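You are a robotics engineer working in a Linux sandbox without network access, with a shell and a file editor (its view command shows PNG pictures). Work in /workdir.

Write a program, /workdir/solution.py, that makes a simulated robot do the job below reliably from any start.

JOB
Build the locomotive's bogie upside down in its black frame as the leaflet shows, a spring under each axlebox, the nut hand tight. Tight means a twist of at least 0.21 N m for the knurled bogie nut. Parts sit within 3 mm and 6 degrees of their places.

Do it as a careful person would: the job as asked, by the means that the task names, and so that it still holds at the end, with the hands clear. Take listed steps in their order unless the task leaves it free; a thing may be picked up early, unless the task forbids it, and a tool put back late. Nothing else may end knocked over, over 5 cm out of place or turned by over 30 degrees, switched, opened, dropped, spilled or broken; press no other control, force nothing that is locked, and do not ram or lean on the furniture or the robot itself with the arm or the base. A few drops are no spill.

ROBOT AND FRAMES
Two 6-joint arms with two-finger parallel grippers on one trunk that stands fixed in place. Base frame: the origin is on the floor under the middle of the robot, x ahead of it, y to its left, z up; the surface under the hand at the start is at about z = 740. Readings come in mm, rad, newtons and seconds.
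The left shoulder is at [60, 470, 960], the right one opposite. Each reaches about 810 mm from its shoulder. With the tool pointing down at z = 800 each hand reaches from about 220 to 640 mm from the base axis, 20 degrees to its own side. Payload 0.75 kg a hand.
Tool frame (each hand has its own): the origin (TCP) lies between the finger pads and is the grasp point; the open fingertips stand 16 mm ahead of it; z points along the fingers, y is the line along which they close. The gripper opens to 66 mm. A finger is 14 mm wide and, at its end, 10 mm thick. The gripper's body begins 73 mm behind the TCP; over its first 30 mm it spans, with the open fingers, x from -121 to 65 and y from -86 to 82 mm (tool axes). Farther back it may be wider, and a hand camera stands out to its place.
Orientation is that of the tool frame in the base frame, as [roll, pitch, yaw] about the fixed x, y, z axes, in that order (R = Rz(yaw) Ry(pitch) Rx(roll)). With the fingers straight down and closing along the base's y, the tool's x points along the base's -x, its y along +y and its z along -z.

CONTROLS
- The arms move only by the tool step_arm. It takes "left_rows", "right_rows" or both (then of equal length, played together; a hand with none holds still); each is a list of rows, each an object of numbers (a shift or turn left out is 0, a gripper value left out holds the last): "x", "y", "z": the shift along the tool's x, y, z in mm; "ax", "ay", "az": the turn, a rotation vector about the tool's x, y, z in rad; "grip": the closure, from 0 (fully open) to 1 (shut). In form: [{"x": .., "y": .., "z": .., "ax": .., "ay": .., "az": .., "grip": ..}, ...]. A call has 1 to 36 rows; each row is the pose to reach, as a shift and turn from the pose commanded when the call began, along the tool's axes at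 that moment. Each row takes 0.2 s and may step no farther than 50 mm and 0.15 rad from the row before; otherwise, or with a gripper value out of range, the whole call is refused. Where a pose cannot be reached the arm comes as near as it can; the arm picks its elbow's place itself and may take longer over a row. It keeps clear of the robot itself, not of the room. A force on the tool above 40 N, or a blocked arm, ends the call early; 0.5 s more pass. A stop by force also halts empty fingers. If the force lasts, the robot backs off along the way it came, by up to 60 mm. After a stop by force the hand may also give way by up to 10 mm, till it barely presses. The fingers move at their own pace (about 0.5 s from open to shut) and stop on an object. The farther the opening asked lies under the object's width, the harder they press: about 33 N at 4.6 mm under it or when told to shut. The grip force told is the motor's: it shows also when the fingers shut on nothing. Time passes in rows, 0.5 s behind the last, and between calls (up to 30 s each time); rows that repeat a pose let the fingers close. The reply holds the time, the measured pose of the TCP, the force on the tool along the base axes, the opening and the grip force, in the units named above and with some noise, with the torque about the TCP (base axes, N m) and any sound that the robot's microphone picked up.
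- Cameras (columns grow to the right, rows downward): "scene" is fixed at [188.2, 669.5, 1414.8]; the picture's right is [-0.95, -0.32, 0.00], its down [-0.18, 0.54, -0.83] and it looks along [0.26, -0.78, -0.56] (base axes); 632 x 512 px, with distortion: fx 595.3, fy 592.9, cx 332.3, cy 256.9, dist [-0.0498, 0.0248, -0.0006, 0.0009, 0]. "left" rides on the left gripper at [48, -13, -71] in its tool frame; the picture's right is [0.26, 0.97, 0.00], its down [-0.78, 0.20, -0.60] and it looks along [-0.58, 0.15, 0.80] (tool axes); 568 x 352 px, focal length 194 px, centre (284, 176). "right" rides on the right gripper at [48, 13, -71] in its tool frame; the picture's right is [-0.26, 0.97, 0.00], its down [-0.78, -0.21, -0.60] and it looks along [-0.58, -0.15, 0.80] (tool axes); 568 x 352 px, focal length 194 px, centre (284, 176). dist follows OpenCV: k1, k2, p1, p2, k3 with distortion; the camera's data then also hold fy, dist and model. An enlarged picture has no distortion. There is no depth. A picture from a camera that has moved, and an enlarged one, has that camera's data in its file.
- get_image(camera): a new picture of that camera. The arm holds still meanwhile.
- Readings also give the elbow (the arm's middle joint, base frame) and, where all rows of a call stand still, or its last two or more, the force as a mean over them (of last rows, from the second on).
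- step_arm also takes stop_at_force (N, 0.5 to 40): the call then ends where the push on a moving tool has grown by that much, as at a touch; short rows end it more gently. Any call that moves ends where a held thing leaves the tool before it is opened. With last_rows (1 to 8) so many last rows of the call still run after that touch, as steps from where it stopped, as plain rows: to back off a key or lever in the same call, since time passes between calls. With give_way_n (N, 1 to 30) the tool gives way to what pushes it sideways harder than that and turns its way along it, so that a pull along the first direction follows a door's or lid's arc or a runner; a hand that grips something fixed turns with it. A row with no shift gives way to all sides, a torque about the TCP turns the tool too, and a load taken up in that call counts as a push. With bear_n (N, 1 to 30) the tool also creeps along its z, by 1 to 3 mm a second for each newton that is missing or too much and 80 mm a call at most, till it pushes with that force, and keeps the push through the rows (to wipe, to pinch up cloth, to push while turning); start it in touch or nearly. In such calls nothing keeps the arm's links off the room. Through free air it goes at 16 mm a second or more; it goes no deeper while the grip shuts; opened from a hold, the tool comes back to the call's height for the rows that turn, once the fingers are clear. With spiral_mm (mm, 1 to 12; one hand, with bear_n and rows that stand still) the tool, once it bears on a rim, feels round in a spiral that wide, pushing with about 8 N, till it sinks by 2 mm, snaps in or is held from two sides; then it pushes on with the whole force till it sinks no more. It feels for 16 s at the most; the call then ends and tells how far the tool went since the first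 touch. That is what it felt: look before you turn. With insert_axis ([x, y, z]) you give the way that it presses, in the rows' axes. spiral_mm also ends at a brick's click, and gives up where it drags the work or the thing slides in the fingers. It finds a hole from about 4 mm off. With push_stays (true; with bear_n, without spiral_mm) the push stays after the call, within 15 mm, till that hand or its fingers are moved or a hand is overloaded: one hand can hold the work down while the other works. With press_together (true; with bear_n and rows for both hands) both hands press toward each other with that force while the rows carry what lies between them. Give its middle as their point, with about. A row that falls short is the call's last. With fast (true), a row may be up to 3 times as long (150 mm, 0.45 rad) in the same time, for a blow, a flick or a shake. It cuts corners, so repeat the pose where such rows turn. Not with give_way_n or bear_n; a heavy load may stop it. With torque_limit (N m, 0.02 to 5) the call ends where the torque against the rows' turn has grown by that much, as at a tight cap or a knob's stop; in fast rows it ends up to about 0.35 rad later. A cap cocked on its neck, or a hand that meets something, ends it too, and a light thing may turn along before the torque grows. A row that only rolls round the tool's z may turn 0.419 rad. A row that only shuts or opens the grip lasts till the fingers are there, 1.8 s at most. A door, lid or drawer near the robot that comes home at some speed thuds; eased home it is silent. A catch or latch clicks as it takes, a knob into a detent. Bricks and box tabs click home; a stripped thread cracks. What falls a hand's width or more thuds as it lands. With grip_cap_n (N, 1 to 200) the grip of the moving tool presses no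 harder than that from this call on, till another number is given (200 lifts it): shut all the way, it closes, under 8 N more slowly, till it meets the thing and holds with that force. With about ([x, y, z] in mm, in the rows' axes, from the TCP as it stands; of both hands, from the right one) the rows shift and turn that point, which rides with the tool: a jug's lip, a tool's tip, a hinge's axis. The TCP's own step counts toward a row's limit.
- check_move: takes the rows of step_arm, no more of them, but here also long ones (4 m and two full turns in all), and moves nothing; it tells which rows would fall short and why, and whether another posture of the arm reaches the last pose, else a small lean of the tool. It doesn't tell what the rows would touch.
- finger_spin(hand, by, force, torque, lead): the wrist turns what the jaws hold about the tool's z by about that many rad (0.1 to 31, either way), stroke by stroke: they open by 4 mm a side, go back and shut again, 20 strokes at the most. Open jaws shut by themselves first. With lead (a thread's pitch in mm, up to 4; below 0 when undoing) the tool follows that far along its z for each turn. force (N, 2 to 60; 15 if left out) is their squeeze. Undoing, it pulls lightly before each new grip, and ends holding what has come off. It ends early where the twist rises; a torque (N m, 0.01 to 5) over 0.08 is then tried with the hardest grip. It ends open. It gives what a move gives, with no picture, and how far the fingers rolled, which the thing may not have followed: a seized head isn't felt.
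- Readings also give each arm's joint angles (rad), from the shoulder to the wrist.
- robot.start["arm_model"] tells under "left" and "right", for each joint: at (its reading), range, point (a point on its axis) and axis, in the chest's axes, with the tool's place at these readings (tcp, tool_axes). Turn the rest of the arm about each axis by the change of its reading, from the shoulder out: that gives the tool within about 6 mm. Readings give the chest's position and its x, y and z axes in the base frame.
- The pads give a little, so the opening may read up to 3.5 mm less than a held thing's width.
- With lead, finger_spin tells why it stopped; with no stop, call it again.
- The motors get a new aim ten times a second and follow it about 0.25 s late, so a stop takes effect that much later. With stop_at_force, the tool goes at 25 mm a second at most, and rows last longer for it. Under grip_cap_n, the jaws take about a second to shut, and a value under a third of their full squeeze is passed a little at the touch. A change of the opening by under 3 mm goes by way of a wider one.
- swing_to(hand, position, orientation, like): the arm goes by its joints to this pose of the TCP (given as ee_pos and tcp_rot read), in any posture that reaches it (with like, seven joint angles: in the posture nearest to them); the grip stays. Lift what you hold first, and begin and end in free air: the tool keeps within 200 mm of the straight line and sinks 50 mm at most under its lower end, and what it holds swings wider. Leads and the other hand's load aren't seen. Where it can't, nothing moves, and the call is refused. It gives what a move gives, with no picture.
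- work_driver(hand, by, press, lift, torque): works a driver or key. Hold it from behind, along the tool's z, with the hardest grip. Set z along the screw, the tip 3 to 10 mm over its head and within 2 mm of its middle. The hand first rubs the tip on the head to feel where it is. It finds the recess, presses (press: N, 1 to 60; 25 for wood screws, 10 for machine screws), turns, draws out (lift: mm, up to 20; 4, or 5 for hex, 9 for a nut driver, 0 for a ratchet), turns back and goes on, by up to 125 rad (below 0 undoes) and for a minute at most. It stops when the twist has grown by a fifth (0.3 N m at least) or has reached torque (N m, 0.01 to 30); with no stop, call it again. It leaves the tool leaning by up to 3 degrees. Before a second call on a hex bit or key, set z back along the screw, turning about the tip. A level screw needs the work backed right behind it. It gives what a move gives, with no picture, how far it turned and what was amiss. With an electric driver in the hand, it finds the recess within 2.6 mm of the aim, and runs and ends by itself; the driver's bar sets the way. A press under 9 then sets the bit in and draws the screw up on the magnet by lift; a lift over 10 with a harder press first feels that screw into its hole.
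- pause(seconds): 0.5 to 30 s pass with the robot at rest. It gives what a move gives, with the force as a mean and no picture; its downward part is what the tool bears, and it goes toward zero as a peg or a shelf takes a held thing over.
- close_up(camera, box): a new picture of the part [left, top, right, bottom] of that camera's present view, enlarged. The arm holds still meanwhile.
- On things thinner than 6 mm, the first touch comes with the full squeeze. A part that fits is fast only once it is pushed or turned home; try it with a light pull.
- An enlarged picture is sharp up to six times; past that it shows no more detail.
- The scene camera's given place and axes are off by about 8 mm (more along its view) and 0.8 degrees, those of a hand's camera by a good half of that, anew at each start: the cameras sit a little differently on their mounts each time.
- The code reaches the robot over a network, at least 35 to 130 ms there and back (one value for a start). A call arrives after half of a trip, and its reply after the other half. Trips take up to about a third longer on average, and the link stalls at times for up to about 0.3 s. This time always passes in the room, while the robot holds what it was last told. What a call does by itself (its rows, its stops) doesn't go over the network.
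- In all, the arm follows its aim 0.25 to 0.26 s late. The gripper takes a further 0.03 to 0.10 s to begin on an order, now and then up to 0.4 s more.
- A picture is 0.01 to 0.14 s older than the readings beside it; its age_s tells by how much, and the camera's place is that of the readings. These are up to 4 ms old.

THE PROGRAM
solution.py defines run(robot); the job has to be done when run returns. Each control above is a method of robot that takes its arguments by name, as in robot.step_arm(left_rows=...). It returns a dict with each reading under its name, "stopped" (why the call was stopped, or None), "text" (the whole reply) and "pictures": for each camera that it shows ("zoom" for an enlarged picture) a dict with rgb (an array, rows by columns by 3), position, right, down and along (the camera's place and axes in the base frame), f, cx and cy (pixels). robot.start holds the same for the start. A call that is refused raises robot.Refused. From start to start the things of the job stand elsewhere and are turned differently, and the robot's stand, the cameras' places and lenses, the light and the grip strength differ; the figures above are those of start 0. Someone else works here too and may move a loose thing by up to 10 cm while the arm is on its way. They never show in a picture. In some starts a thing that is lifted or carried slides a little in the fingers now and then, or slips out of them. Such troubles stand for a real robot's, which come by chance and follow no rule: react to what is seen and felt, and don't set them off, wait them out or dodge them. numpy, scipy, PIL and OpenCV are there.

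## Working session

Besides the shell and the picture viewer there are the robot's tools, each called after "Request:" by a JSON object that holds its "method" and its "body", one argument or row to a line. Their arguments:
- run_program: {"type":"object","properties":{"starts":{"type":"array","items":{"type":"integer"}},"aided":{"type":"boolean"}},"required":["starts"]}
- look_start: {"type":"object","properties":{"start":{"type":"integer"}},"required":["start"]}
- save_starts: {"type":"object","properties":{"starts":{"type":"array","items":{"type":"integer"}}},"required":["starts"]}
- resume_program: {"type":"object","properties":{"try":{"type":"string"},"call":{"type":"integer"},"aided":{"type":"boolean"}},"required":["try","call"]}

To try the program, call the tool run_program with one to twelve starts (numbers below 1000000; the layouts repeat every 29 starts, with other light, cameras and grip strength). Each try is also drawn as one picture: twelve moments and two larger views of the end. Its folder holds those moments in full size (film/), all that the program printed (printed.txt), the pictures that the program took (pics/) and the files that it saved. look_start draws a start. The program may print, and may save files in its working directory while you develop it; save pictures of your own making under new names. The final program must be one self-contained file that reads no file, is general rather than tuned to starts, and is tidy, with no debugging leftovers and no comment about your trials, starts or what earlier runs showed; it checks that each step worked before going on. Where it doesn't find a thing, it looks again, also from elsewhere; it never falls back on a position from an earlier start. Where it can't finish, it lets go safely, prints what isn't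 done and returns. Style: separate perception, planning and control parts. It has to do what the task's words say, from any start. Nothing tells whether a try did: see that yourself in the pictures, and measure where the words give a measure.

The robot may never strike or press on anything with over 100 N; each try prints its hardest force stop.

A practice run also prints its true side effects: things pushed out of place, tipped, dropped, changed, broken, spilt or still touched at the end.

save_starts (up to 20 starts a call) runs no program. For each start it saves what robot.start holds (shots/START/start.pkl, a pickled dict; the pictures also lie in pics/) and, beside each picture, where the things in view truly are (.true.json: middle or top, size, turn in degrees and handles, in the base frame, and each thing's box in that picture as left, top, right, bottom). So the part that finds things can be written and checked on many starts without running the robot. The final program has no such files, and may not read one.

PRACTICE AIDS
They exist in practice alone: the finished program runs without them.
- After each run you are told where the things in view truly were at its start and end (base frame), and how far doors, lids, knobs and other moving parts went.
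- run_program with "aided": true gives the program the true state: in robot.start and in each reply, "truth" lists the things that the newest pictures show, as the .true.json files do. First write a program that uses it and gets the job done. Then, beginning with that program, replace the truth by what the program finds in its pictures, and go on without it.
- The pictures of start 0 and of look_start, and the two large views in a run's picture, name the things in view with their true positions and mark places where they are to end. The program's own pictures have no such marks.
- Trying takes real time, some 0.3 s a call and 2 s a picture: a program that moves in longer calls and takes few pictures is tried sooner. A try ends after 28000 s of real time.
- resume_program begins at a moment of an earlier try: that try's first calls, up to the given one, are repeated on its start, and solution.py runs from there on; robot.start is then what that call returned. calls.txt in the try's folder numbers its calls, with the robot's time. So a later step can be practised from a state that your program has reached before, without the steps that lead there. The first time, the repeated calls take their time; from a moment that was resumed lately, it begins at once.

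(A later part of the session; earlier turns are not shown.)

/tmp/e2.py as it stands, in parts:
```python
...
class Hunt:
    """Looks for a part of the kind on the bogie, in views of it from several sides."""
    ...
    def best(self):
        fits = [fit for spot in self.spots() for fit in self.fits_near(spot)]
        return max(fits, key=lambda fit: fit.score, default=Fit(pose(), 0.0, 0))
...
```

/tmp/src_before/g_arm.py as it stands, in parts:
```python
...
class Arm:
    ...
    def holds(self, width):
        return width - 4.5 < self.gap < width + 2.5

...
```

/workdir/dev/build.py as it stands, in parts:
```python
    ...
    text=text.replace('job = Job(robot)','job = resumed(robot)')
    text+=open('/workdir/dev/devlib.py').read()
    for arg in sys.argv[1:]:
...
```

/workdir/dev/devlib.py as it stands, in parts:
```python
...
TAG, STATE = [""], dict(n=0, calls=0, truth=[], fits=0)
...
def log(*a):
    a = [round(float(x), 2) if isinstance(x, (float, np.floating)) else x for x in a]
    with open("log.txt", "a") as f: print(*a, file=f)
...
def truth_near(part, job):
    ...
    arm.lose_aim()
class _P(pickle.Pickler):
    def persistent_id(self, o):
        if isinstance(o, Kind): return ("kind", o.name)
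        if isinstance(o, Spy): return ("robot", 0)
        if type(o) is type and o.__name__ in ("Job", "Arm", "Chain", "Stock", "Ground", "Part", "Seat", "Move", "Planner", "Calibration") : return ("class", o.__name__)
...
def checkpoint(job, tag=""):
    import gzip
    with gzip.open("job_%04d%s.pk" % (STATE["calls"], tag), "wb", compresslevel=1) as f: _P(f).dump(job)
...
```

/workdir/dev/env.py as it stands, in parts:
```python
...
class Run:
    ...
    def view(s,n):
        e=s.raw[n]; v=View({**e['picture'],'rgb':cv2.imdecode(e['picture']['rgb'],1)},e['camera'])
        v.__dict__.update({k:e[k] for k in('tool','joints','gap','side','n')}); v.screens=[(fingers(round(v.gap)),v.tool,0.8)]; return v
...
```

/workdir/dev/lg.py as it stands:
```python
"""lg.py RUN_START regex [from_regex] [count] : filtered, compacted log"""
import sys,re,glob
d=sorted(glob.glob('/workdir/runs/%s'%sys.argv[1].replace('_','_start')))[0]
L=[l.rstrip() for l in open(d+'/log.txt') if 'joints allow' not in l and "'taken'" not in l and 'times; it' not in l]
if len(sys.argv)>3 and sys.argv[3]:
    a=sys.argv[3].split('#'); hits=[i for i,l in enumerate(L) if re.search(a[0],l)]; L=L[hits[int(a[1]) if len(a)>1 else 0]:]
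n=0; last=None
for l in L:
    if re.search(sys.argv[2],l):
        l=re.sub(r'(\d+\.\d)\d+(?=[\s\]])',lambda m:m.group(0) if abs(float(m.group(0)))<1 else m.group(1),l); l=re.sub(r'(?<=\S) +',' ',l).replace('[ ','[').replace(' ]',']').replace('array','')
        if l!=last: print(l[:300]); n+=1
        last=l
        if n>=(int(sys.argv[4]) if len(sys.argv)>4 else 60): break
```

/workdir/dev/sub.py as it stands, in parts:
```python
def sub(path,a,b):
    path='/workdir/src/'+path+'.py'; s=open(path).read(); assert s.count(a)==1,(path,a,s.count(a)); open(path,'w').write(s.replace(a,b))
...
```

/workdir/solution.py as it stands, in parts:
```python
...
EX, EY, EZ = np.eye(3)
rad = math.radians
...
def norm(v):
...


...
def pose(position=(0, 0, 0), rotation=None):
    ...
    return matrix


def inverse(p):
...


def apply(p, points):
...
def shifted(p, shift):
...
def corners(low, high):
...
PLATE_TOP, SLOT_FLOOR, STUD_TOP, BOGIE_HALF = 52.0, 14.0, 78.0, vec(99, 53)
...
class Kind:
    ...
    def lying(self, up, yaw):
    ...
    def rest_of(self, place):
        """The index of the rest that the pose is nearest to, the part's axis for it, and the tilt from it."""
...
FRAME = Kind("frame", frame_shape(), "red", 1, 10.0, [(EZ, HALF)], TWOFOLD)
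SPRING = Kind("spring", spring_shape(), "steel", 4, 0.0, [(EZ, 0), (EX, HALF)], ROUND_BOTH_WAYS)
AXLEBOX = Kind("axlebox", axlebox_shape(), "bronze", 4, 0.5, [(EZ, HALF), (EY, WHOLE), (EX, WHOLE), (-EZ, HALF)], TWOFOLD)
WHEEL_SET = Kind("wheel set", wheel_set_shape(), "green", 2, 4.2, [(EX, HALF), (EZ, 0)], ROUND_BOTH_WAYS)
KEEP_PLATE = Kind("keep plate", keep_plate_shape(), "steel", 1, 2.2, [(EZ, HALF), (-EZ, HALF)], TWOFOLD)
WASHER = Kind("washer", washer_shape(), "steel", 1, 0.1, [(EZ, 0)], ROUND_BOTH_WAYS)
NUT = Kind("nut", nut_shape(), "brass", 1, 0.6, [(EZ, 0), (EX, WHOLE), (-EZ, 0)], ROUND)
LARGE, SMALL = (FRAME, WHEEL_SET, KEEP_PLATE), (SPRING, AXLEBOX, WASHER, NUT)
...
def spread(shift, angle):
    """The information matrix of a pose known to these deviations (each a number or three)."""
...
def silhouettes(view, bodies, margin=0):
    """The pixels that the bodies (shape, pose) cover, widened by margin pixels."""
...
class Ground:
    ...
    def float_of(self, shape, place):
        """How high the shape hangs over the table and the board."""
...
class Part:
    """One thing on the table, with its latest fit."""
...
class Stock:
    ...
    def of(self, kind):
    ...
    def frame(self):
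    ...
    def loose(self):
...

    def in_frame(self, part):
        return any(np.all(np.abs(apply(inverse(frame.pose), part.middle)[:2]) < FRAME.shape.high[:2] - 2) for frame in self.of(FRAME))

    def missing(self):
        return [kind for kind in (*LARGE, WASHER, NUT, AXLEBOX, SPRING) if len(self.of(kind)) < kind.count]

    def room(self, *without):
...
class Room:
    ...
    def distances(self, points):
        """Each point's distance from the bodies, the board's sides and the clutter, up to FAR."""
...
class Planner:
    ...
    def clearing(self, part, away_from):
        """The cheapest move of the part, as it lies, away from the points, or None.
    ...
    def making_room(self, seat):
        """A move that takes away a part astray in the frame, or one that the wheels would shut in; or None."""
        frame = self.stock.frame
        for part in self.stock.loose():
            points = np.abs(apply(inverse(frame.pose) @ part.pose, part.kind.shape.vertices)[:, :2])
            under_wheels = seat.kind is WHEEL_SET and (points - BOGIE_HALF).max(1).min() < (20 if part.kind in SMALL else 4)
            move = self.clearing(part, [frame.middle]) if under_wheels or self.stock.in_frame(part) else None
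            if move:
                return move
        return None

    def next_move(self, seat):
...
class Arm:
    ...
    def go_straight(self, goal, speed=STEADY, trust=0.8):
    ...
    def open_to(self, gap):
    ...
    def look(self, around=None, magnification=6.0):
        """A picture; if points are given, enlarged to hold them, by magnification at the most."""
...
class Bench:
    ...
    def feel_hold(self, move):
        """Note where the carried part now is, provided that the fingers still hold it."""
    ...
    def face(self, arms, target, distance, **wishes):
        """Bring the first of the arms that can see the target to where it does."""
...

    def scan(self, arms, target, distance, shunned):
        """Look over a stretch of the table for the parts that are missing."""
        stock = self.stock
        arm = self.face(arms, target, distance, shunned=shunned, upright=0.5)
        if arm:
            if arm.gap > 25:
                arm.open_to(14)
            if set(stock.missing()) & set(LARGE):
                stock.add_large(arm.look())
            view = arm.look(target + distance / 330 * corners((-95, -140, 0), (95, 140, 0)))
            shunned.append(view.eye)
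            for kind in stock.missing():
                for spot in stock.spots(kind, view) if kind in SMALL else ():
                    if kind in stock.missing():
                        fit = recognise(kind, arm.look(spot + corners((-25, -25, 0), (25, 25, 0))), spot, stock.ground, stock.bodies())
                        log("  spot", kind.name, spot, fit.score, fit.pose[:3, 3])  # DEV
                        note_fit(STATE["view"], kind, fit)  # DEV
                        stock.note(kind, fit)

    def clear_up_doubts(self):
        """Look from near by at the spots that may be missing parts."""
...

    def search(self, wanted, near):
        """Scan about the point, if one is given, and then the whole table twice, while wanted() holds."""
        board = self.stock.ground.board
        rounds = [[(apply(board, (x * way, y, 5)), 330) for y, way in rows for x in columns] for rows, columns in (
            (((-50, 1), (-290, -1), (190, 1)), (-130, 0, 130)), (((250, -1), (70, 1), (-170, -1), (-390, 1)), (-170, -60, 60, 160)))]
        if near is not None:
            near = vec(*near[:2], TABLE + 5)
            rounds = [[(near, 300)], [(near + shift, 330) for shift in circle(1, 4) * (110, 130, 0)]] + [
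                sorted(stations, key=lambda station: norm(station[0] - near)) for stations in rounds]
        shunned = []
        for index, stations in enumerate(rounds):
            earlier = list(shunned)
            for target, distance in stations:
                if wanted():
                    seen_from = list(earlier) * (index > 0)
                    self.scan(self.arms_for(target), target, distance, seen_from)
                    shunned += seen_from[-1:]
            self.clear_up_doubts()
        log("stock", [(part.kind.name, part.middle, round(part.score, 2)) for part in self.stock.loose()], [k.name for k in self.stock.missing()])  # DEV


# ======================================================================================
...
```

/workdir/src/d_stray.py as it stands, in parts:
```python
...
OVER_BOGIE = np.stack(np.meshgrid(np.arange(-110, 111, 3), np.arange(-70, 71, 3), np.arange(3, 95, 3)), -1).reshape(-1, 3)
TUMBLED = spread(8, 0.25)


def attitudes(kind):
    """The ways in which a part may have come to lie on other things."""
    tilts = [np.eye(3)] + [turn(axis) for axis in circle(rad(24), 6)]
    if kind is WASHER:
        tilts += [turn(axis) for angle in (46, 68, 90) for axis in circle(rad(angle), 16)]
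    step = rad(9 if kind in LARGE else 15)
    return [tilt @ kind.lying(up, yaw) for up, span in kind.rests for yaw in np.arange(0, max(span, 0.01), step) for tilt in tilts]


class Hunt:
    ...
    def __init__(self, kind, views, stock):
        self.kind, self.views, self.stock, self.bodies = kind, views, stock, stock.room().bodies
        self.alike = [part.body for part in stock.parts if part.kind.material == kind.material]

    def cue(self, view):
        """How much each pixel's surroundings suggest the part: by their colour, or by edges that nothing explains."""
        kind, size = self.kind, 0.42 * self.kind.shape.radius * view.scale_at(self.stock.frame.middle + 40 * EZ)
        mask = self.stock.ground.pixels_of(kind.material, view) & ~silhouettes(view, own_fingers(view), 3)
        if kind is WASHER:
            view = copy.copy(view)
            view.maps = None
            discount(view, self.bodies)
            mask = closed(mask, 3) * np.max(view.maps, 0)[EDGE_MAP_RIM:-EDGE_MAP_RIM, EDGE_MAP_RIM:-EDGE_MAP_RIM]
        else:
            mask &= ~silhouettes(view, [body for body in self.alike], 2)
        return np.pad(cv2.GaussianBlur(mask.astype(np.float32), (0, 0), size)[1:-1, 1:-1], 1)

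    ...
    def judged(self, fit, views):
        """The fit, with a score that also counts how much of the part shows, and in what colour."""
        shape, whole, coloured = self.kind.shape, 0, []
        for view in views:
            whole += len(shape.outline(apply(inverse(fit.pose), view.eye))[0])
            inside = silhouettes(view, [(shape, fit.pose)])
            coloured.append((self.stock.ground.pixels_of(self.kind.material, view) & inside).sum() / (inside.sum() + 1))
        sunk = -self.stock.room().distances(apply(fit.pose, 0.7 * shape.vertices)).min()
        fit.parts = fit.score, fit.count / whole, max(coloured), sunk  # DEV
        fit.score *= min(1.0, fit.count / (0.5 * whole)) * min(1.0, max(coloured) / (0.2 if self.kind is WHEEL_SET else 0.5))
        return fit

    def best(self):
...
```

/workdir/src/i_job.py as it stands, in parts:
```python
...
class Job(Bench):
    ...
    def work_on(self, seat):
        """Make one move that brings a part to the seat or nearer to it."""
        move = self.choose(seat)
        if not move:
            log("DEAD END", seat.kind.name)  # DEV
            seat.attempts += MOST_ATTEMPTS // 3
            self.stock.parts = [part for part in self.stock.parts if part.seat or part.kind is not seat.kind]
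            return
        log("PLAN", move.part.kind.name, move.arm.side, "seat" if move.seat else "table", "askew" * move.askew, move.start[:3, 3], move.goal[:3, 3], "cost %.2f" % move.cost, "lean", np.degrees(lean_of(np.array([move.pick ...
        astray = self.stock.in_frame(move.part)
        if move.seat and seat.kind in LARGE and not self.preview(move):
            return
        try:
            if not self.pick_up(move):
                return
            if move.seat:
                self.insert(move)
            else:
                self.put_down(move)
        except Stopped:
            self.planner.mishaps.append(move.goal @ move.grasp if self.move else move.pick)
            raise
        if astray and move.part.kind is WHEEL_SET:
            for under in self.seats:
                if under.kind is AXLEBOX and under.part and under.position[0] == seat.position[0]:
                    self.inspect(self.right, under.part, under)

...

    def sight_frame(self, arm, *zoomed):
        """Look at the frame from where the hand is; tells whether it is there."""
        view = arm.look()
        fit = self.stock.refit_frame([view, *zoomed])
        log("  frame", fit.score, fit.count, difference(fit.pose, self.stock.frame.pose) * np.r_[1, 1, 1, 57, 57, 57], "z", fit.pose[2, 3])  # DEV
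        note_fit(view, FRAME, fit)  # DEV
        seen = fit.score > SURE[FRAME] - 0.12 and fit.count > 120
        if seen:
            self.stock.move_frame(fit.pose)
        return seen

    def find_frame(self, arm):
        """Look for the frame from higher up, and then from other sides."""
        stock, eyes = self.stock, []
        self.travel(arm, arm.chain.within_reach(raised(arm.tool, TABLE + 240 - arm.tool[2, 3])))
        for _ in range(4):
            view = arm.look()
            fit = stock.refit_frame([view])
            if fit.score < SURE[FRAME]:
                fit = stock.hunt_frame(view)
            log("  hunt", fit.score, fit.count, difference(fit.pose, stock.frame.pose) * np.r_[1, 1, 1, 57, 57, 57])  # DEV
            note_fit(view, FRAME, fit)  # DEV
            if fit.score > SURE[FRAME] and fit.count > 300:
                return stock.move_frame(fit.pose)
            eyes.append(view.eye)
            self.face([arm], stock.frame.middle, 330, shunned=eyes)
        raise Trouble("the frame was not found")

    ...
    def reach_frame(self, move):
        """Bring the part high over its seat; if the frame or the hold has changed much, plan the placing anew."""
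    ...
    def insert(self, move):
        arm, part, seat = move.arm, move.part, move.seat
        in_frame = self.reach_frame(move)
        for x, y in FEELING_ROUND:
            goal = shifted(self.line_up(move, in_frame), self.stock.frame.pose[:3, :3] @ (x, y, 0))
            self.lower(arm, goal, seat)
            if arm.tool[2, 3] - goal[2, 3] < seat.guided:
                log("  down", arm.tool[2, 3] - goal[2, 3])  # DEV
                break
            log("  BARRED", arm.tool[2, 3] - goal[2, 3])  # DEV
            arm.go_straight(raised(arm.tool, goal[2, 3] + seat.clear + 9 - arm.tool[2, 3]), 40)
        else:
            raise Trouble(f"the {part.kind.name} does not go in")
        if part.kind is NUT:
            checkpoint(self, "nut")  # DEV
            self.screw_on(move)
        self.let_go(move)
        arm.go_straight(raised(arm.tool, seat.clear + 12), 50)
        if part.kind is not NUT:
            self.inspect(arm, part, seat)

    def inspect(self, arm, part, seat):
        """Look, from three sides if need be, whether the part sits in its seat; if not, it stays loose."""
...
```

View /tmp/a.png

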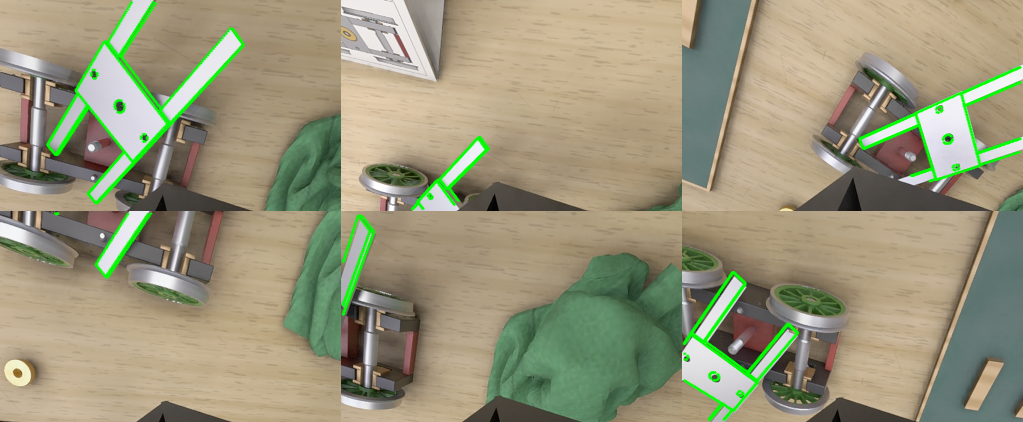

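```bash
cd /workdir; cat > /tmp/e3.py <<'EOF'
exec(open('dev/sub.py').read())
sub('d_stray','''    step = rad(9 if kind in LARGE else 15)
    return [tilt @ kind.lying(up, yaw) for up, span in kind.rests for yaw in np.arange(0, max(span, 0.01), step) for tilt in tilts]''',
'''    rests, step = (kind.rests[:1], rad(9)) if kind in LARGE else (kind.rests, rad(15))
    return [tilt @ kind.lying(up, yaw) for up, span in rests for yaw in np.arange(0, max(span, 0.01), step) for tilt in tilts]''')
sub('d_stray','''        self.kind, self.views, self.stock, self.bodies = kind, views, stock, stock.room().bodies
''','''        self.kind, self.views, self.stock, self.room = kind, views, stock, stock.room()
        self.bodies = self.room.bodies
''')
sub('d_stray','sunk = -self.stock.room().distances(','sunk = -self.room.distances(')
sub('d_stray','silhouettes(view, [body for body in self.alike], 2)','silhouettes(view, self.alike, 2)')
sub('d_stray','''else 0.5))
        return fit''','''else 0.5))
        fit.score -= 0.05 * max(sunk - 1.5, 0)
        return fit''')
sub('d_stock','''    def in_frame(self, part):
        return any(np.all(np.abs(apply(inverse(frame.pose), part.middle)[:2]) < FRAME.shape.high[:2] - 2) for frame in self.of(FRAME))
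''','''    def in_frame(self, part):
        """Whether the part lies within the frame or on top of the bogie."""
        half = BOGIE_HALF + 12 if self.ground.float_of(*part.body) > 5 else FRAME.shape.high[:2] - 2
        return any(np.all(np.abs(apply(inverse(frame.pose), part.middle)[:2]) < half) for frame in self.of(FRAME))
''')
s=open('src/i_job.py').read()
a=s.index('    def sight_frame('); b=s.index('    def find_frame(')
sight=s[a:b]
open('src/i_job.py','w').write(s[:a]+s[b:])
sub('h_eyes','''    def scan(self, arms''',sight+'''    def scan(self, arms''')
sub('h_eyes','''    def search(self, wanted, near):''','''    def search_bogie(self, shunned):
        """Look at the bogie from three sides for missing parts that have fallen onto it."""
        stock, arm, views = self.stock, self.right, []
        for _ in range(3):
            if self.face([arm], stock.frame.middle + 35 * EZ, 230, shunned=shunned):
                arm.open_to(14)
                self.sight_frame(arm)
                views.append(arm.look(apply(stock.frame.pose, corners((-105, -65, 40), (105, 65, 40)))))
                shunned.append(views[-1].eye)
        checkpoint(self, "hunt")  # DEV
        for kind in stock.missing() if len(views) > 1 else ():
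            part = Part(kind, Hunt(kind, views, stock).best())
            log("  ASTRAY", kind.name, [view.n for view in views], part.score, apply(inverse(stock.frame.pose), part.middle), np.degrees(kind.rest_of(part.pose)[2]), truth_near(part, self))  # DEV
            if part.score > FOUND_ASTRAY[kind]:
                stock.parts.append(part)

    def search(self, wanted, near):''')
sub('h_eyes','''        shunned = []
        for index''','''        shunned, round_bogie = [], []
        for index''')
sub('h_eyes','''            self.clear_up_doubts()
        log("stock"''','''            self.clear_up_doubts()
            if wanted() and self.stock.of(FRAME) and (index or near is None or norm(near - self.stock.frame.middle) < 220):
                self.search_bogie(round_bogie)
        log("stock"''')
sub('h_eyes','''"""Scan about the point, if one is given, and then the whole table twice, while wanted() holds."""''',
'''"""Scan about the point, if one is given, then the whole table twice, and the bogie in between, while wanted() holds."""''')
sub('d_stray','TUMBLED = spread(8, 0.25)\n','TUMBLED = spread(8, 0.25)\nFOUND_ASTRAY = {SPRING: 0.5, AXLEBOX: 0.48, WHEEL_SET: 0.38, KEEP_PLATE: 0.45, WASHER: 0.56, NUT: 0.52}\n')
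sub('f_task','''            move = self.clearing(part, [frame.middle]) if under_wheels or self.stock.in_frame(part) else None
            if move:
                return move
        return None
''','''            astray = self.stock.in_frame(part)
            move = self.clearing(part, [frame.middle]) if under_wheels or astray else None
            if astray and not move:
                move = self.undoing(part)
            if move:
                return move
        return None

    def undoing(self, part):
        """A move that takes off the topmost of the fitted parts which shut in this one, or None."""
        if any(other.kind in LARGE and self.stock.in_frame(other) for other in self.stock.loose()):
            return None
        for kind, reach in ((WASHER, 200), (KEEP_PLATE, 200), (WHEEL_SET, 90), (AXLEBOX, 30)):
            covers = [other for other in self.stock.of(kind) if other.seat and norm((other.middle - part.middle)[:2]) < reach]
            if covers:
                return self.clearing(min(covers, key=lambda other: norm(other.middle - part.middle)), [self.stock.frame.middle])
        return None
''')
sub('i_job','''        astray = self.stock.in_frame(move.part)
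''','''        if move.part.seat:
            log("UNDO")  # DEV
            move.part.seat.part = move.part.seat = None
        astray = self.stock.in_frame(move.part)
''')
sub('i_job','''            for under in self.seats:
                if under.kind is AXLEBOX and under.part and under.position[0] == seat.position[0]:
                    self.inspect(self.right, under.part, under)''','''            for under in self.stock.of(AXLEBOX):
                if under.seat and norm((under.middle - move.start[:3, 3])[:2]) < 75:
                    self.inspect(self.right, under, under.seat)''')
sub('i_job','''        in_frame = self.reach_frame(move)
''','''        in_frame = self.reach_frame(move)
        chaos(self, move)  # DEV
''')
s=open('dev/devlib.py').read()
s=s.replace('class _P(pickle.Pickler):','''CHAOS = {}
def chaos(job, move):
    rng = STATE.setdefault("rng", np.random.default_rng(int(abs(job.stock.ground.board[0, 3]) * 1000)))
    kind, arm = move.part.kind, move.arm
    done = STATE.setdefault("drops", {}).get(id(move.seat), 0)
    if done >= (2 if kind in (WASHER, NUT) else 1): return
    STATE["drops"][id(move.seat)] = done + 1
    if rng.random() >= CHAOS.get(kind.name, 0): return
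    shift = job.stock.frame.pose[:3, :3] @ (rng.uniform(-1, 1, 3) * (40, 28, 0))
    arm.go_straight(shifted(arm.tool, shift + 10 * EZ))
    log("CHAOS", kind.name, apply(inverse(job.stock.frame.pose) @ arm.tool @ inverse(move.grasp), (0, 0, 0)))
    arm.open_to(min(66, move.width + 12)); arm.open_to(0)
    job.feel_hold(move)
class _P(pickle.Pickler):''')
open('dev/devlib.py','w').write(s)
open('dev/x_chaos.py','w').write('CHAOS.update({"spring": 0.25, "axlebox": 0.25, "wheel set": 0.35, "keep plate": 0.7, "washer": 0.7, "nut": 0.7})\n')
EOF
python3 /tmp/e3.py; python3 dev/build.py dev/x_chaos.py; python3 -m pyflakes solution.py 2>/dev/null | head; ls src; df -h /workdir | tail -1
```

```text
3117 lines
a_geom.py
b_shapes.py
c_vision.py
d_calib.py
d_scene.py
d_stock.py
d_stray.py
e_kin.py
f_room.py
f_task.py
g_arm.py
h_eyes.py
i_job.py
/dev/vda        252G  4.6G   77G   6% /
```

Request:
{"method": "run_program", "body": {
  "starts": [0,6,7,10,13,14],
  "aided": true
}}

```text
start 0: the program ran to its end; ended at 3408 s after 1640 calls; force stops 0; side effects: none; picture: runs/052_start0/film.png
truly, at the start (base frame, mm): bogie frame middle [499.0, -334.0, 779.0], turned -14.0 degrees; bogie spring middle [357.0, 21.0, 757.0], turned 173.0 degrees; bronze axlebox middle [377.0, 73.0, 761.0], turned -30.0 degrees; bogie spring middle [283.0, 34.0, 746.0], turned -90.0 degrees; bronze axlebox middle [509.0, -159.0, 751.0], turned 3.0 degrees; bogie spring middle [385.0, 112.0, 757.0], turned -91.0 degrees; bronze axlebox middle [587.0, 23.0, 751.0], turned -115.0 degrees; bogie spring middle [283.0, 67.0, 746.0], turned -90.0 degrees; bronze axlebox middle [413.0, 204.0, 761.0], turned 25.0 degrees; wheel set middle [515.0, 220.0, 783.0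], turned 138.0 degrees; wheel set middle [495.0, 64.0, 791.0], turned -90.0 degrees; keep plate middle [475.0, -50.0, 764.0], turned 0.0 degrees; thick washer middle [337.0, -45.0, 760.0], turned -90.0 degrees; knurled bogie nut middle [322.0, -259.0, 749.0], turned 37.0 degrees; bogie parts board middle [437.0, 44.0, 766.0], turned -90.0 degrees; whistle disc middle [459.0, 343.0, 758.0], turned -90.0 degrees
truly, at the end (base frame, mm): bogie frame middle [499.0, -334.0, 779.0], turned -14.0 degrees; bronze axlebox middle [448.0, -291.0, 779.0], turned 167.0 degrees; bronze axlebox middle [434.0, -349.0, 779.0], turned -13.0 degrees; bogie spring middle [564.0, -319.0, 761.0], turned 106.0 degrees; bronze axlebox middle [561.0, -361.0, 755.0], turned -14.0 degrees; bronze axlebox middle [550.0, -378.0, 779.0], turned 166.0 degrees; wheel set middle [334.0, -194.0, 779.0], turned -89.0 degrees; wheel set middle [441.0, -320.0, 784.0], turned -13.0 degrees; keep plate middle [475.0, -50.0, 764.0], turned 0.0 degrees; knurled bogie nut middle [322.0, -259.0, 749.0], turned 37.0 degrees; valve bonnet middle [463.0, 465.0, 768.0], turned -90.0 degrees; pivot pin middle [460.0, 530.0, 761.0], turned -90.0 degrees; copper washer middle [463.0, 400.0, 759.0], turned -90.0 degrees; green t-shirt middle [457.0, -609.0, 773.0]; whistle bell middle [533.0, 415.0, 773.0], turned -90.0 degrees; spacer sleeve middle [533.0, 480.0, 771.0], turned -90.0 degrees
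Not done: the axlebox could not be fitted. Still to be fitted: axlebox, wheel set, keep plate, washer, nut

start 6: the program ran to its end; ended at 1060 s after 460 calls; force stops 0; side effects: none; picture: runs/052_start6/film.png
truly, at the start (base frame, mm): bogie frame middle [366.0, -264.0, 779.0], turned 10.0 degrees; bogie spring middle [287.0, 65.0, 747.0], turned 30.0 degrees; bronze axlebox middle [294.0, 143.0, 758.0], turned -25.0 degrees; bogie spring middle [341.0, 51.0, 757.0], turned -148.0 degrees; bronze axlebox middle [412.0, -165.0, 749.0], turned -152.0 degrees; bogie spring middle [553.0, -188.0, 747.0], turned 8.0 degrees; bronze axlebox middle [396.0, 251.0, 751.0], turned -164.0 degrees; bogie spring middle [382.0, 24.0, 757.0], turned -117.0 degrees; bronze axlebox middle [341.0, -173.0, 751.0], turned 44.0 degrees; wheel set middle [536.0, 194.0, 783.0], turned -172.0 degrees; wheel set middle [495.0, 64.0, 791.0], turned -90.0 degrees; keep plate middle [475.0, -50.0, 764.0], turned 0.0 degrees; thick washer middle [337.0, -45.0, 760.0], turned -90.0 degrees; knurled bogie nut middle [278.0, 21.0, 749.0], turned 79.0 degrees; bogie parts board middle [437.0, 45.0, 766.0], turned -90.0 degrees; whistle disc middle [459.0, 343.0, 758.0], turned -90.0 degrees
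truly, at the end (base frame, mm): bogie frame middle [367.0, -263.0, 779.0], turned 10.0 degrees; bogie spring middle [421.0, -223.0, 761.0], turned 41.0 degrees; bronze axlebox middle [294.0, 143.0, 758.0], turned -25.0 degrees; bogie spring middle [431.0, -282.0, 761.0], turned 132.0 degrees; bronze axlebox middle [412.0, -165.0, 749.0], turned -152.0 degrees; bogie spring middle [429.0, -235.0, 747.0], turned -122.0 degrees; bronze axlebox middle [396.0, 251.0, 751.0], turned -164.0 degrees; bogie spring middle [302.0, -244.0, 761.0], turned -81.0 degrees; bronze axlebox middle [341.0, -173.0, 751.0], turned 44.0 degrees; wheel set middle [536.0, 194.0, 783.0], turned -172.0 degrees; wheel set middle [495.0, 64.0, 791.0], turned -90.0 degrees; keep plate middle [475.0, -50.0, 764.0], turned 0.0 degrees; thick washer middle [337.0, -45.0, 760.0], turned -90.0 degrees; knurled bogie nut middle [278.0, 21.0, 749.0], turned 79.0 degrees; valve bonnet middle [463.0, 465.0, 768.0], turned -90.0 degrees; pivot pin middle [460.0, 530.0, 761.0], turned -90.0 degrees
Not done: the spring could not be fitted. Still to be fitted: spring, axlebox, axlebox, axlebox, axlebox, wheel set, wheel set, keep plate, washer, nut

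start 7: the program did not end by itself; ended at 674 s after 367 calls; force stops 0; side effects: none; picture: runs/052_start7/film.png
truly, at the start (base frame, mm): bogie frame middle [491.0, -363.0, 779.0], turned -163.0 degrees; bogie spring middle [592.0, 164.0, 757.0], turned 152.0 degrees; bronze axlebox middle [405.0, 247.0, 751.0], turned 104.0 degrees; bogie spring middle [583.0, 235.0, 747.0], turned 51.0 degrees; bronze axlebox middle [341.0, -56.0, 757.0], turned 38.0 degrees; bogie spring middle [358.0, -157.0, 747.0], turned -40.0 degrees; bronze axlebox middle [354.0, 216.0, 761.0], turned -83.0 degrees; bogie spring middle [442.0, 255.0, 747.0], turned -27.0 degrees; bronze axlebox middle [605.0, 60.0, 761.0], turned 91.0 degrees; wheel set middle [501.0, 145.0, 789.0], turned -1.0 degrees; wheel set middle [468.0, -219.0, 779.0], turned 43.0 degrees; keep plate middle [525.0, -50.0, 764.0], turned 0.0 degrees; thick washer middle [387.0, -45.0, 760.0], turned -90.0 degrees; knurled bogie nut middle [316.0, 74.0, 749.0], turned 49.0 degrees; bogie parts board middle [487.0, 45.0, 766.0], turned -90.0 degrees
truly, at the end (base frame, mm): bogie frame middle [491.0, -363.0, 779.0], turned -163.0 degrees; bogie spring middle [425.0, -353.0, 761.0], turned 111.0 degrees; bronze axlebox middle [405.0, 247.0, 751.0], turned 104.0 degrees; bogie spring middle [456.0, -368.0, 746.0], turned 17.0 degrees; bronze axlebox middle [341.0, -56.0, 757.0], turned 37.0 degrees; bogie spring middle [540.0, -317.0, 761.0], turned -83.0 degrees; bronze axlebox middle [352.0, 215.0, 761.0], turned -83.0 degrees; bogie spring middle [557.0, -374.0, 761.0], turned 12.0 degrees; bronze axlebox middle [604.0, 60.0, 761.0], turned 91.0 degrees; wheel set middle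 [500.0, 144.0, 789.0], turned -1.0 degrees; wheel set middle [468.0, -219.0, 779.0], turned 43.0 degrees; keep plate middle [524.0, -50.0, 764.0], turned 0.0 degrees; thick washer middle [386.0, -46.0, 760.0], turned -90.0 degrees; knurled bogie nut middle [316.0, 74.0, 749.0], turned 49.0 degrees; green t-shirt middle [507.0, -609.0, 773.0]; valve bonnet middle [513.0, 465.0, 768.0], turned -90.0 degrees

start 10: the program ran to its end; ended at 700 s after 366 calls; force stops 0; side effects: none; picture: runs/052_start10/film.png
truly, at the start (base frame, mm): bogie frame middle [523.0, -347.0, 779.0], turned -12.0 degrees; bogie spring middle [514.0, 219.0, 757.0], turned 65.0 degrees; bronze axlebox middle [467.0, -126.0, 761.0], turned -25.0 degrees; bogie spring middle [379.0, 62.0, 757.0], turned -115.0 degrees; bronze axlebox middle [447.0, 199.0, 761.0], turned 52.0 degrees; bogie spring middle [326.0, 95.0, 747.0], turned 71.0 degrees; bronze axlebox middle [477.0, -175.0, 751.0], turned 144.0 degrees; bogie spring middle [413.0, -165.0, 747.0], turned -15.0 degrees; bronze axlebox middle [349.0, -168.0, 751.0], turned 1.0 degrees; wheel set middle [598.0, 220.0, 783.0], turned 90.0 degrees; wheel set middle [545.0, 64.0, 791.0], turned -90.0 degrees; keep plate middle [525.0, -50.0, 764.0], turned 0.0 degrees; thick washer middle [387.0, -45.0, 760.0], turned -90.0 degrees; knurled bogie nut middle [342.0, -104.0, 752.0], turned 3.0 degrees; bogie parts board middle [487.0, 45.0, 766.0], turned -90.0 degrees; bogie leaflet middle [766.0, -187.0, 873.0], turned -83.0 degrees
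truly, at the end (base frame, mm): bogie frame middle [523.0, -347.0, 779.0], turned -12.0 degrees; bogie spring middle [575.0, -389.0, 761.0], turned -23.0 degrees; bronze axlebox middle [467.0, -126.0, 761.0], turned -25.0 degrees; bogie spring middle [470.0, -305.0, 761.0], turned 23.0 degrees; bronze axlebox middle [447.0, 199.0, 761.0], turned 52.0 degrees; bogie spring middle [552.0, -370.0, 747.0], turned -81.0 degrees; bronze axlebox middle [477.0, -175.0, 751.0], turned 144.0 degrees; bogie spring middle [458.0, -364.0, 761.0], turned -55.0 degrees; bronze axlebox middle [349.0, -168.0, 751.0], turned 1.0 degrees; wheel set middle [598.0, 220.0, 783.0], turned 90.0 degrees; wheel set middle [545.0, 64.0, 791.0], turned -90.0 degrees; keep plate middle [525.0, -50.0, 764.0], turned 0.0 degrees; thick washer middle [387.0, -45.0, 760.0], turned -90.0 degrees; knurled bogie nut middle [342.0, -104.0, 752.0], turned 3.0 degrees; valve bonnet middle [513.0, 465.0, 768.0], turned -90.0 degrees; pivot pin middle [510.0, 530.0, 761.0], turned -90.0 degrees
Not done: the spring could not be fitted. Still to be fitted: spring, axlebox, axlebox, axlebox, axlebox, wheel set, wheel set, keep plate, washer, nut

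start 13: the program did not end by itself; ended at 649 s after 356 calls; force stops 0; side effects: none; picture: runs/052_start13/film.png
truly, at the start (base frame, mm): bogie frame middle [560.0, -377.0, 779.0], turned 38.0 degrees; bogie spring middle [439.0, 254.0, 747.0], turned 140.0 degrees; bronze axlebox middle [546.0, 127.0, 761.0], turned 119.0 degrees; bogie spring middle [529.0, -117.0, 757.0], turned 96.0 degrees; bronze axlebox middle [473.0, 47.0, 761.0], turned 63.0 degrees; bogie spring middle [518.0, 90.0, 757.0], turned -5.0 degrees; bronze axlebox middle [443.0, 133.0, 757.0], turned -15.0 degrees; bogie spring middle [684.0, -247.0, 747.0], turned -29.0 degrees; bronze axlebox middle [486.0, -162.0, 751.0], turned -140.0 degrees; wheel set middle [661.0, 237.0, 783.0], turned 67.0 degrees; wheel set middle [645.0, 65.0, 791.0], turned -90.0 degrees; keep plate middle [625.0, -50.0, 764.0], turned 0.0 degrees; thick washer middle [487.0, -45.0, 760.0], turned -90.0 degrees; knurled bogie nut middle [441.0, -115.0, 750.0], turned 166.0 degrees; bogie parts board middle [587.0, 45.0, 766.0], turned -90.0 degrees; whistle disc middle [609.0, 343.0, 758.0], turned -90.0 degrees
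truly, at the end (base frame, mm): bogie frame middle [561.0, -378.0, 779.0], turned 37.0 degrees; bogie spring middle [509.0, -434.0, 746.0], turned 120.0 degrees; bronze axlebox middle [546.0, 127.0, 761.0], turned 119.0 degrees; bogie spring middle [591.0, -318.0, 761.0], turned 103.0 degrees; bronze axlebox middle [473.0, 47.0, 761.0], turned 63.0 degrees; bogie spring middle [495.0, -390.0, 761.0], turned -88.0 degrees; bronze axlebox middle [443.0, 133.0, 757.0], turned -15.0 degrees; bogie spring middle [627.0, -365.0, 761.0], turned -15.0 degrees; bronze axlebox middle [486.0, -162.0, 751.0], turned -140.0 degrees; wheel set middle [661.0, 237.0, 783.0], turned 67.0 degrees; wheel set middle [645.0, 65.0, 791.0], turned -90.0 degrees; keep plate middle [625.0, -50.0, 764.0], turned 0.0 degrees; thick washer middle [487.0, -45.0, 760.0], turned -90.0 degrees; knurled bogie nut middle [441.0, -115.0, 750.0], turned 166.0 degrees; green t-shirt middle [607.0, -609.0, 773.0]; valve bonnet middle [613.0, 465.0, 768.0], turned -90.0 degrees

start 14: the program ran to its end; ended at 1559 s after 462 calls; force stops 2, the hardest at 40 N; side effects: none; picture: runs/052_start14/film.png
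truly, at the start (base frame, mm): bogie frame middle [417.0, -207.0, 779.0], turned 8.0 degrees; bronze axlebox middle [389.0, 210.0, 761.0], turned 83.0 degrees; bogie spring middle [344.0, 137.0, 746.0], turned -90.0 degrees; bronze axlebox middle [569.0, -189.0, 751.0], turned 171.0 degrees; bogie spring middle [389.0, 112.0, 757.0], turned -86.0 degrees; bronze axlebox middle [334.0, -25.0, 751.0], turned -15.0 degrees; bogie spring middle [562.0, 232.0, 747.0], turned 103.0 degrees; bronze axlebox middle [336.0, 236.0, 751.0], turned -81.0 degrees; wheel set middle [545.0, 169.0, 791.0], turned -90.0 degrees; wheel set middle [545.0, 64.0, 791.0], turned -90.0 degrees; keep plate middle [525.0, -50.0, 764.0], turned 0.0 degrees; thick washer middle [387.0, -45.0, 760.0], turned -90.0 degrees; knurled bogie nut middle [327.0, 66.0, 749.0], turned -65.0 degrees; bogie parts board middle [487.0, 45.0, 766.0], turned -90.0 degrees
truly, at the end (base frame, mm): bogie frame middle [417.0, -207.0, 779.0], turned 8.0 degrees; bogie spring middle [641.0, 83.0, 746.0], turned 88.0 degrees; bronze axlebox middle [406.0, 199.0, 761.0], turned 81.0 degrees; bogie spring middle [482.0, -228.0, 761.0], turned -5.0 degrees; bronze axlebox middle [569.0, -189.0, 751.0], turned 171.0 degrees; bogie spring middle [492.0, -182.0, 746.0], turned -82.0 degrees; bronze axlebox middle [334.0, -25.0, 751.0], turned -15.0 degrees; bogie spring middle [473.0, -168.0, 761.0], turned -40.0 degrees; bronze axlebox middle [336.0, 236.0, 751.0], turned -81.0 degrees; wheel set middle [407.0, -413.0, 779.0], turned 14.0 degrees; wheel set middle [555.0, -382.0, 779.0], turned -104.0 degrees; keep plate middle [532.0, -65.0, 764.0], turned -2.0 degrees; thick washer middle [394.0, -55.0, 760.0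], turned -92.0 degrees; knurled bogie nut middle [327.0, 66.0, 749.0], turned -65.0 degrees; valve bonnet middle [513.0, 465.0, 768.0], turned -90.0 degrees; pivot pin middle [510.0, 530.0, 761.0], turned -90.0 degrees
Not done: the spring could not be fitted. Still to be fitted: spring, spring, axlebox, axlebox, axlebox, axlebox, wheel set, wheel set, keep plate, washer, nut
```

```bash
cd /workdir; for r in 7 13; do tail -4 runs/052_start$r/printed.txt | cut -c1-200; done; for r in 6 7 10 13 14; do echo "== $r"; python3 dev/lg.py 052_$r 'CHAOS|ASTRAY|TROUBLE|BARRED|LOST|DEAD|END|UNDO|UNSEAT' | cut -c1-170 | head -14; done
```

```text
== 6
  ASTRAY nut [53, 55, 57] 0.23 [-2.0 81.1 26.9] 25.0 true [279.7 20.6 749.] tilt 0
CHAOS spring [44.5 12.9 104.2]
TROUBLE the spring has left the fingers
LOST spring [407.4 -245.4 844.]
  ASTRAY spring [71, 73, 75] 0.44 [-43.7 -28.1 47.2] 7.9 true [434.8 -237.4 749.] tilt 143 in frame [72.8 15.5 9.]
  ASTRAY spring [85, 87, 89] 0.31 [-19.8 -31.0 63.6] 6.0 true [434.8 -237.4 749.] tilt 143 in frame [72.8 15.5 9.]
  ASTRAY spring [105, 107, 109] 0.37 [-11.2 29.5 38.0] 0.33 true [434.8 -237.4 749.] tilt 143 in frame [72.8 15.5 9.]
CHAOS spring [46. -41.8 100.9]
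TROUBLE the spring has left the fingers
LOST spring [417.1 -298.2 841.3]
  ASTRAY spring [146, 148, 150] 0.45 [-6.4 -28.4 69.3] 14.2 true [418.3 -307.3 747.] tilt 0 in frame [44.9 -50.5 7.]
DEAD END spring
END the spring could not be fitted
== 7
CHAOS spring [35.0 -4.5 99.8]
TROUBLE the spring has left the fingers
LOST spring [528.1 -359.2 840.7]
CHAOS spring [-34.1 21.3 98.4]
TROUBLE the spring has left the fingers
LOST spring [455.9 -356.2 838.3]
== 10
  ASTRAY washer [63, 65, 67] 0.32 [62.3 -29.1 19.7] 44.8 true [390. -45.6 760.] tilt 0
LOST spring [414.7 -168.9 747.]
CHAOS spring [-80.4 17.6 104.5]
TROUBLE the spring has left the fingers
LOST spring [600.3 -381.3 846.7]
DEAD END spring
END the spring could not be fitted
== 13
CHAOS spring [30.9 -32.4 102.9]
TROUBLE the spring has left the fingers
LOST spring [602.1 -383.0 844.6]
  ASTRAY spring [61, 63, 65] 0.32 [19.8 29.6 43.4] 6.7 true [583.8 -314.5 761.] tilt 0 in frame [59.7 29.4 21.]
  ASTRAY spring [77, 79, 81] 0.75 [30.2 -32.1 57.3] 3.9 true [597.3 -381.7 799.] tilt 0 in frame [29.5 -31.9 59.]
CHAOS spring [-25.1 -24.5 103.2]
TROUBLE the spring has left the fingers
LOST spring [554.8 -411.9 843.9]
== 14
CHAOS spring [82.1 13.5 105.4]
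TROUBLE the spring has left the fingers
LOST spring [502.1 -181.6 845.9]
  ASTRAY spring [53, 55, 57] 0.29 [-27.8 17.7 59.8] 5.6 true [496.2 -181.9 746.] tilt 90 in frame [77.7 14.3 6.]
LOST spring [642.1 84.1 745.8]
LOST spring [645.0 83.5 745.8]
LOST spring [647.3 83.0 745.8]
END the spring could not be fitted
```

```bash
cd /workdir; python3 dev/lg.py 052_0 'CHAOS|ASTRAY|TROUBLE|BARRED|LOST|DEAD|END|UNDO|UNSEAT|PLAN' | cut -c1-150 | head -70
```

```text
PLAN spring left table [281.4 35.8 745.8] [384. 16. 758.4] cost 4.6 lean [30. 40.] 11.7 25.7 20.7 [-0. 0. 14.] t 178.2 cpu 49.8
PLAN spring right seat [355.6 23.1 757.] [432.5 -348.5 760.6] cost 1.0 lean [0.03 0.3] 11.7 25.7 20.7 [0. 0. 13.] t 167.9 cpu 51.3
PLAN spring right seat [384.5 16.8 757.] [446.5 -287.6 762.5] cost 1.4 lean [0. 0.16] 11.7 25.7 20.7 [0. 0. 13.] t 272.7 cpu 54.4
PLAN spring left table [282.7 68.2 745.8] [368. 16. 758.4] cost 4.7 lean [30. 40.] 11.7 25.7 20.7 [-0. 0. 14.] t 231.9 cpu 56.8
PLAN spring right seat [367.3 17.0 757.] [548.7 -374.5 763.3] cost 1.0 lean [0. 0.27] 11.7 25.7 20.7 [0. 0. 13.] t 326.4 cpu 58.5
PLAN spring left table [383.5 113.6 757.] [368. 16. 757.] cost 0.52 lean [0.06 0.] 11.7 25.7 20.7 [0. 0. 13.] t 371.9 cpu 63.1
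PLAN spring right seat [368.4 16.3 757.] [565.0 -316.6 763.7] cost 1.0 lean [0. 0.13] 11.7 25.7 20.7 [0. 0. 13.] t 423.2 cpu 64.4
CHAOS spring [-38.9 -48.5 105.8]
TROUBLE the spring has left the fingers
LOST spring [548.5 -291.9 849.2]
  ASTRAY spring [90, 92, 94] 0.57 [-102.7 -63.3 71.3] 24.3 true [547.0 -292.8 747.] tilt 0 in frame [38.3 48.7 7.]
PLAN spring right table [613.0 -294.5 812.8] [416. -192. 745.8] cost 0.60 lean [16.4 7.5] 11.7 25.7 20.7 [0. 0. 13.] t 504.0 cpu 77.7
PLAN spring right table [612.9 -296.0 812.8] [416. -192. 745.8] cost 0.74 lean [16.4 15.] 11.7 25.7 20.7 [-0. 0. 13.] t 533.8 cpu 82.1
LOST spring [612.9 -296.0 812.8]
  ASTRAY spring [100, 102, 104] 0.67 [-106.4 -68.6 32.4] 26.1 true [547.0 -292.8 747.] tilt 0 in frame [38.3 48.7 7.]
PLAN spring right table [617.0 -290.4 774.2] [416. -192. 745.8] cost 0.67 lean [10.7 15.] 11.7 25.7 20.7 [-0. 0. 13.] t 567.3 cpu 91.5
LOST spring [617.0 -290.4 774.2]
  ASTRAY spring [109, 111, 113] 0.52 [-101.4 -31.2 62.7] 22.7 true [549.1 -373.8 761.] tilt 180 in frame [59.8 -29.3 21.]
PLAN spring right table [604.8 -324.7 803.6] [416. -192. 745.8] cost 0.58 lean [14.8 7.5] 11.7 25.7 20.7 [0. 0. 13.] t 604.2 cpu 112.4
PLAN spring right table [601.8 -324.4 808.2] [416. -192. 745.8] cost 0.71 lean [13.8 15.] 11.7 25.7 20.7 [-0. 0. 13.] t 641.3 cpu 134.2
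LOST spring [601.8 -324.4 808.2]
  ASTRAY spring [121, 123, 125] 0.51 [-85.7 -16.1 88.1] 6.9 true [549.1 -373.8 761.] tilt 180 in frame [59.8 -29.3 21.]
PLAN spring right table [585.1 -336.4 828.8] [416. -192. 745.8] cost 0.46 lean [3.4 0.] 11.7 25.7 20.7 [0. 0. 11.5] t 693.1 cpu 143.6
PLAN spring right table [585.2 -336.2 829.2] [416. -192. 745.8] cost 0.46 lean [2.9 0.] 11.7 25.7 20.7 [0. 0. 11.5] t 723.0 cpu 150.5
PLAN spring right table [584.8 -335.7 829.4] [416. -192. 745.8] cost 0.60 lean [15.3 7.5] 11.7 25.7 20.7 [-0. 0. 13.] t 751.3 cpu 169.3
LOST spring [584.8 -335.7 829.4]
PLAN spring right seat [547.9 -293.0 747.] [563.0 -316.7 761.8] cost 2.4 lean [0.02 0.35] 11.7 19.7 20.7 [-2.5 0. 13.] t 786.3 cpu 175.3
PLAN spring right seat [548.2 -292.5 747.0] [563.0 -316.7 761.8] cost 2.8 lean [7.5 7.1] 11.7 19.7 20.7 [-2.5 -0. 15.] t 812.1 cpu 180.9
LOST spring [548.2 -292.5 747.0]
  ASTRAY spring [141, 143, 145] 0.4 [42.4 30.4 49.0] 7.1 true [432.1 -346.0 761.] tilt 0 in frame [-60.4 -30.5 21.]
PLAN spring right table [547.5 -292.9 747.] [416. -192. 747.] cost 0.90 lean [15.0 15.] 11.7 25.7 20.7 [0. -0. 14.] t 864.0 cpu 192.8
PLAN spring right seat [416.8 -192.1 747.] [564.9 -316.0 764.7] cost 1.0 lean [0. 0.36] 11.7 25.7 20.7 [0. 0. 13.] t 894.6 cpu 193.8
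PLAN axlebox right seat [508.4 -156.4 751.0] [433.9 -345.7 781.2] cost 1.3 lean [0.12 0.19] 18.6 32.6 27.6 [0. 0. 17.] t 933.5 cpu 195.9
PLAN axlebox left table [375.9 75.0 761.0] [368. 32. 761.] cost 0.48 lean [0.16 0.] 18.6 32.6 27.6 [0. 0. 8.] t 457.4 cpu 210.3
PLAN axlebox right seat [367.4 33.2 761.] [446.7 -287.3 780.7] cost 0.85 lean [7.5 7.6] 18.6 32.6 27.6 [0. 0. 11.] t 1006.0 cpu 213.1
PLAN axlebox left table [411.3 207.7 761.0] [368. 16. 761.] cost 0.57 lean [0.15 0.] 18.6 32.6 27.6 [0. 0. 8.] t 1041.2 cpu 235.2
PLAN axlebox right seat [368.1 16. 761.] [548.7 -374.1 781.1] cost 0.42 lean [0. 0.25] 18.6 32.6 27.6 [0. 0. 8.] t 1107.7 cpu 237.8
CHAOS axlebox [-33.0 35.4 103.5]
TROUBLE the axlebox has left the fingers
LOST axlebox [519.7 -371.7 846.3]
PLAN axlebox right table [530.5 -398.8 751.0] [400. -192. 751.] cost 1.1 lean [7.4 7.5] 30.0 44.0 39.0 [-4.5 -0. 16.] t 1175.7 cpu 243.3
PLAN axlebox right seat [400.7 -191.4 751.] [548.4 -373.9 781.4] cost 0.39 lean [0. 0.14] 18.6 32.6 27.6 [0. 0. 8.] t 1207.8 cpu 246.7
PLAN axlebox right table askew [586.5 27.1 751.] [400. -192. 753.6] cost 8.2 lean [44.9 35.] 22.2 30.2 31.2 [4.5 -0. 20.] t 1254.6 cpu 258.9
PLAN axlebox right seat [399.5 -192.1 751.] [564.0 -314.6 780.4] cost 0.43 lean [0. 0.68] 18.6 32.6 27.6 [0. 0. 8.] t 1297.2 cpu 261.2
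CHAOS axlebox [-90.4 -61.0 113.5]
TROUBLE the axlebox has left the fingers
LOST axlebox [603.8 -292.6 855.5]
PLAN axlebox right table askew [602.4 -293.1 751.0] [400. -192. 751.] cost 9.4 lean [22.5 22.5] 29.4 34.0 38.4 [6.5 -0. 14.] t 1336.4 cpu 375.8
PLAN axlebox right table askew [603.4 -294.0 751.0] [400. -192. 751.] cost 9.9 lean [22.4 22.5] 29.4 34.0 38.4 [6.5 0. 17.] t 1371.5 cpu 525.6
PLAN axlebox right seat [399.0 -192.4 751.] [565.1 -316.2 781.5] cost 0.43 lean [0. 0.34] 18.6 32.6 27.6 [0. 0. 8.] t 1427.6 cpu 527.2
PLAN axlebox right seat [390.7 -191.3 751.0] [565.1 -316.2 781.5] cost 0.44 lean [0.07 0.34] 18.6 32.6 27.6 [0. 0. 8.] t 1432.1 cpu 528.6
PLAN wheel set right seat [494.2 66.8 790.6] [441.1 -316.8 792.2] cost 3.3 lean [46.8 14.7] 13.0 27.0 22.0 [0. 0. 6.] t 1475.3 cpu 569.4
CHAOS wheel set [43.8 24.8 130.3]
TROUBLE the wheel set has left the fingers
LOST wheel set [454.4 -345.2 872.8]
PLAN wheel set right table [425.0 -375.1 778.9] [336. -192. 779.] cost 0.46 lean [3.6 0.] 13.0 27.0 22.0 [0. 0. 6.] t 1569.2 cpu 578.1
PLAN wheel set right seat [336.6 -190.8 779.] [441.8 -318.3 789.2] cost 0.22 lean [0. 0.11] 13.0 27.0 22.0 [0. 0. 6.] t 1608.8 cpu 583.3
PLAN wheel set left table [511.7 220.1 781.3] [384. 0. 788.6] cost 1.1 lean [20.7 26.8] 13.0 27.0 22.0 [-0. 0. 6.] t 1141.5 cpu 639.3
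PLAN wheel set left table [511.5 222.6 778.6] [352. 48. 789.] cost 0.71 lean [0.2 0.] 13.0 27.0 22.0 [0. 0. 6.] t 1716.1 cpu 653.1
PLAN wheel set right seat [352.3 49.0 789.] [556.3 -346.5 791.6] cost 1.5 lean [16.7 7.6] 13.0 27.0 22.0 [0. -0. 6.] t 1702.9 cpu 663.3
```

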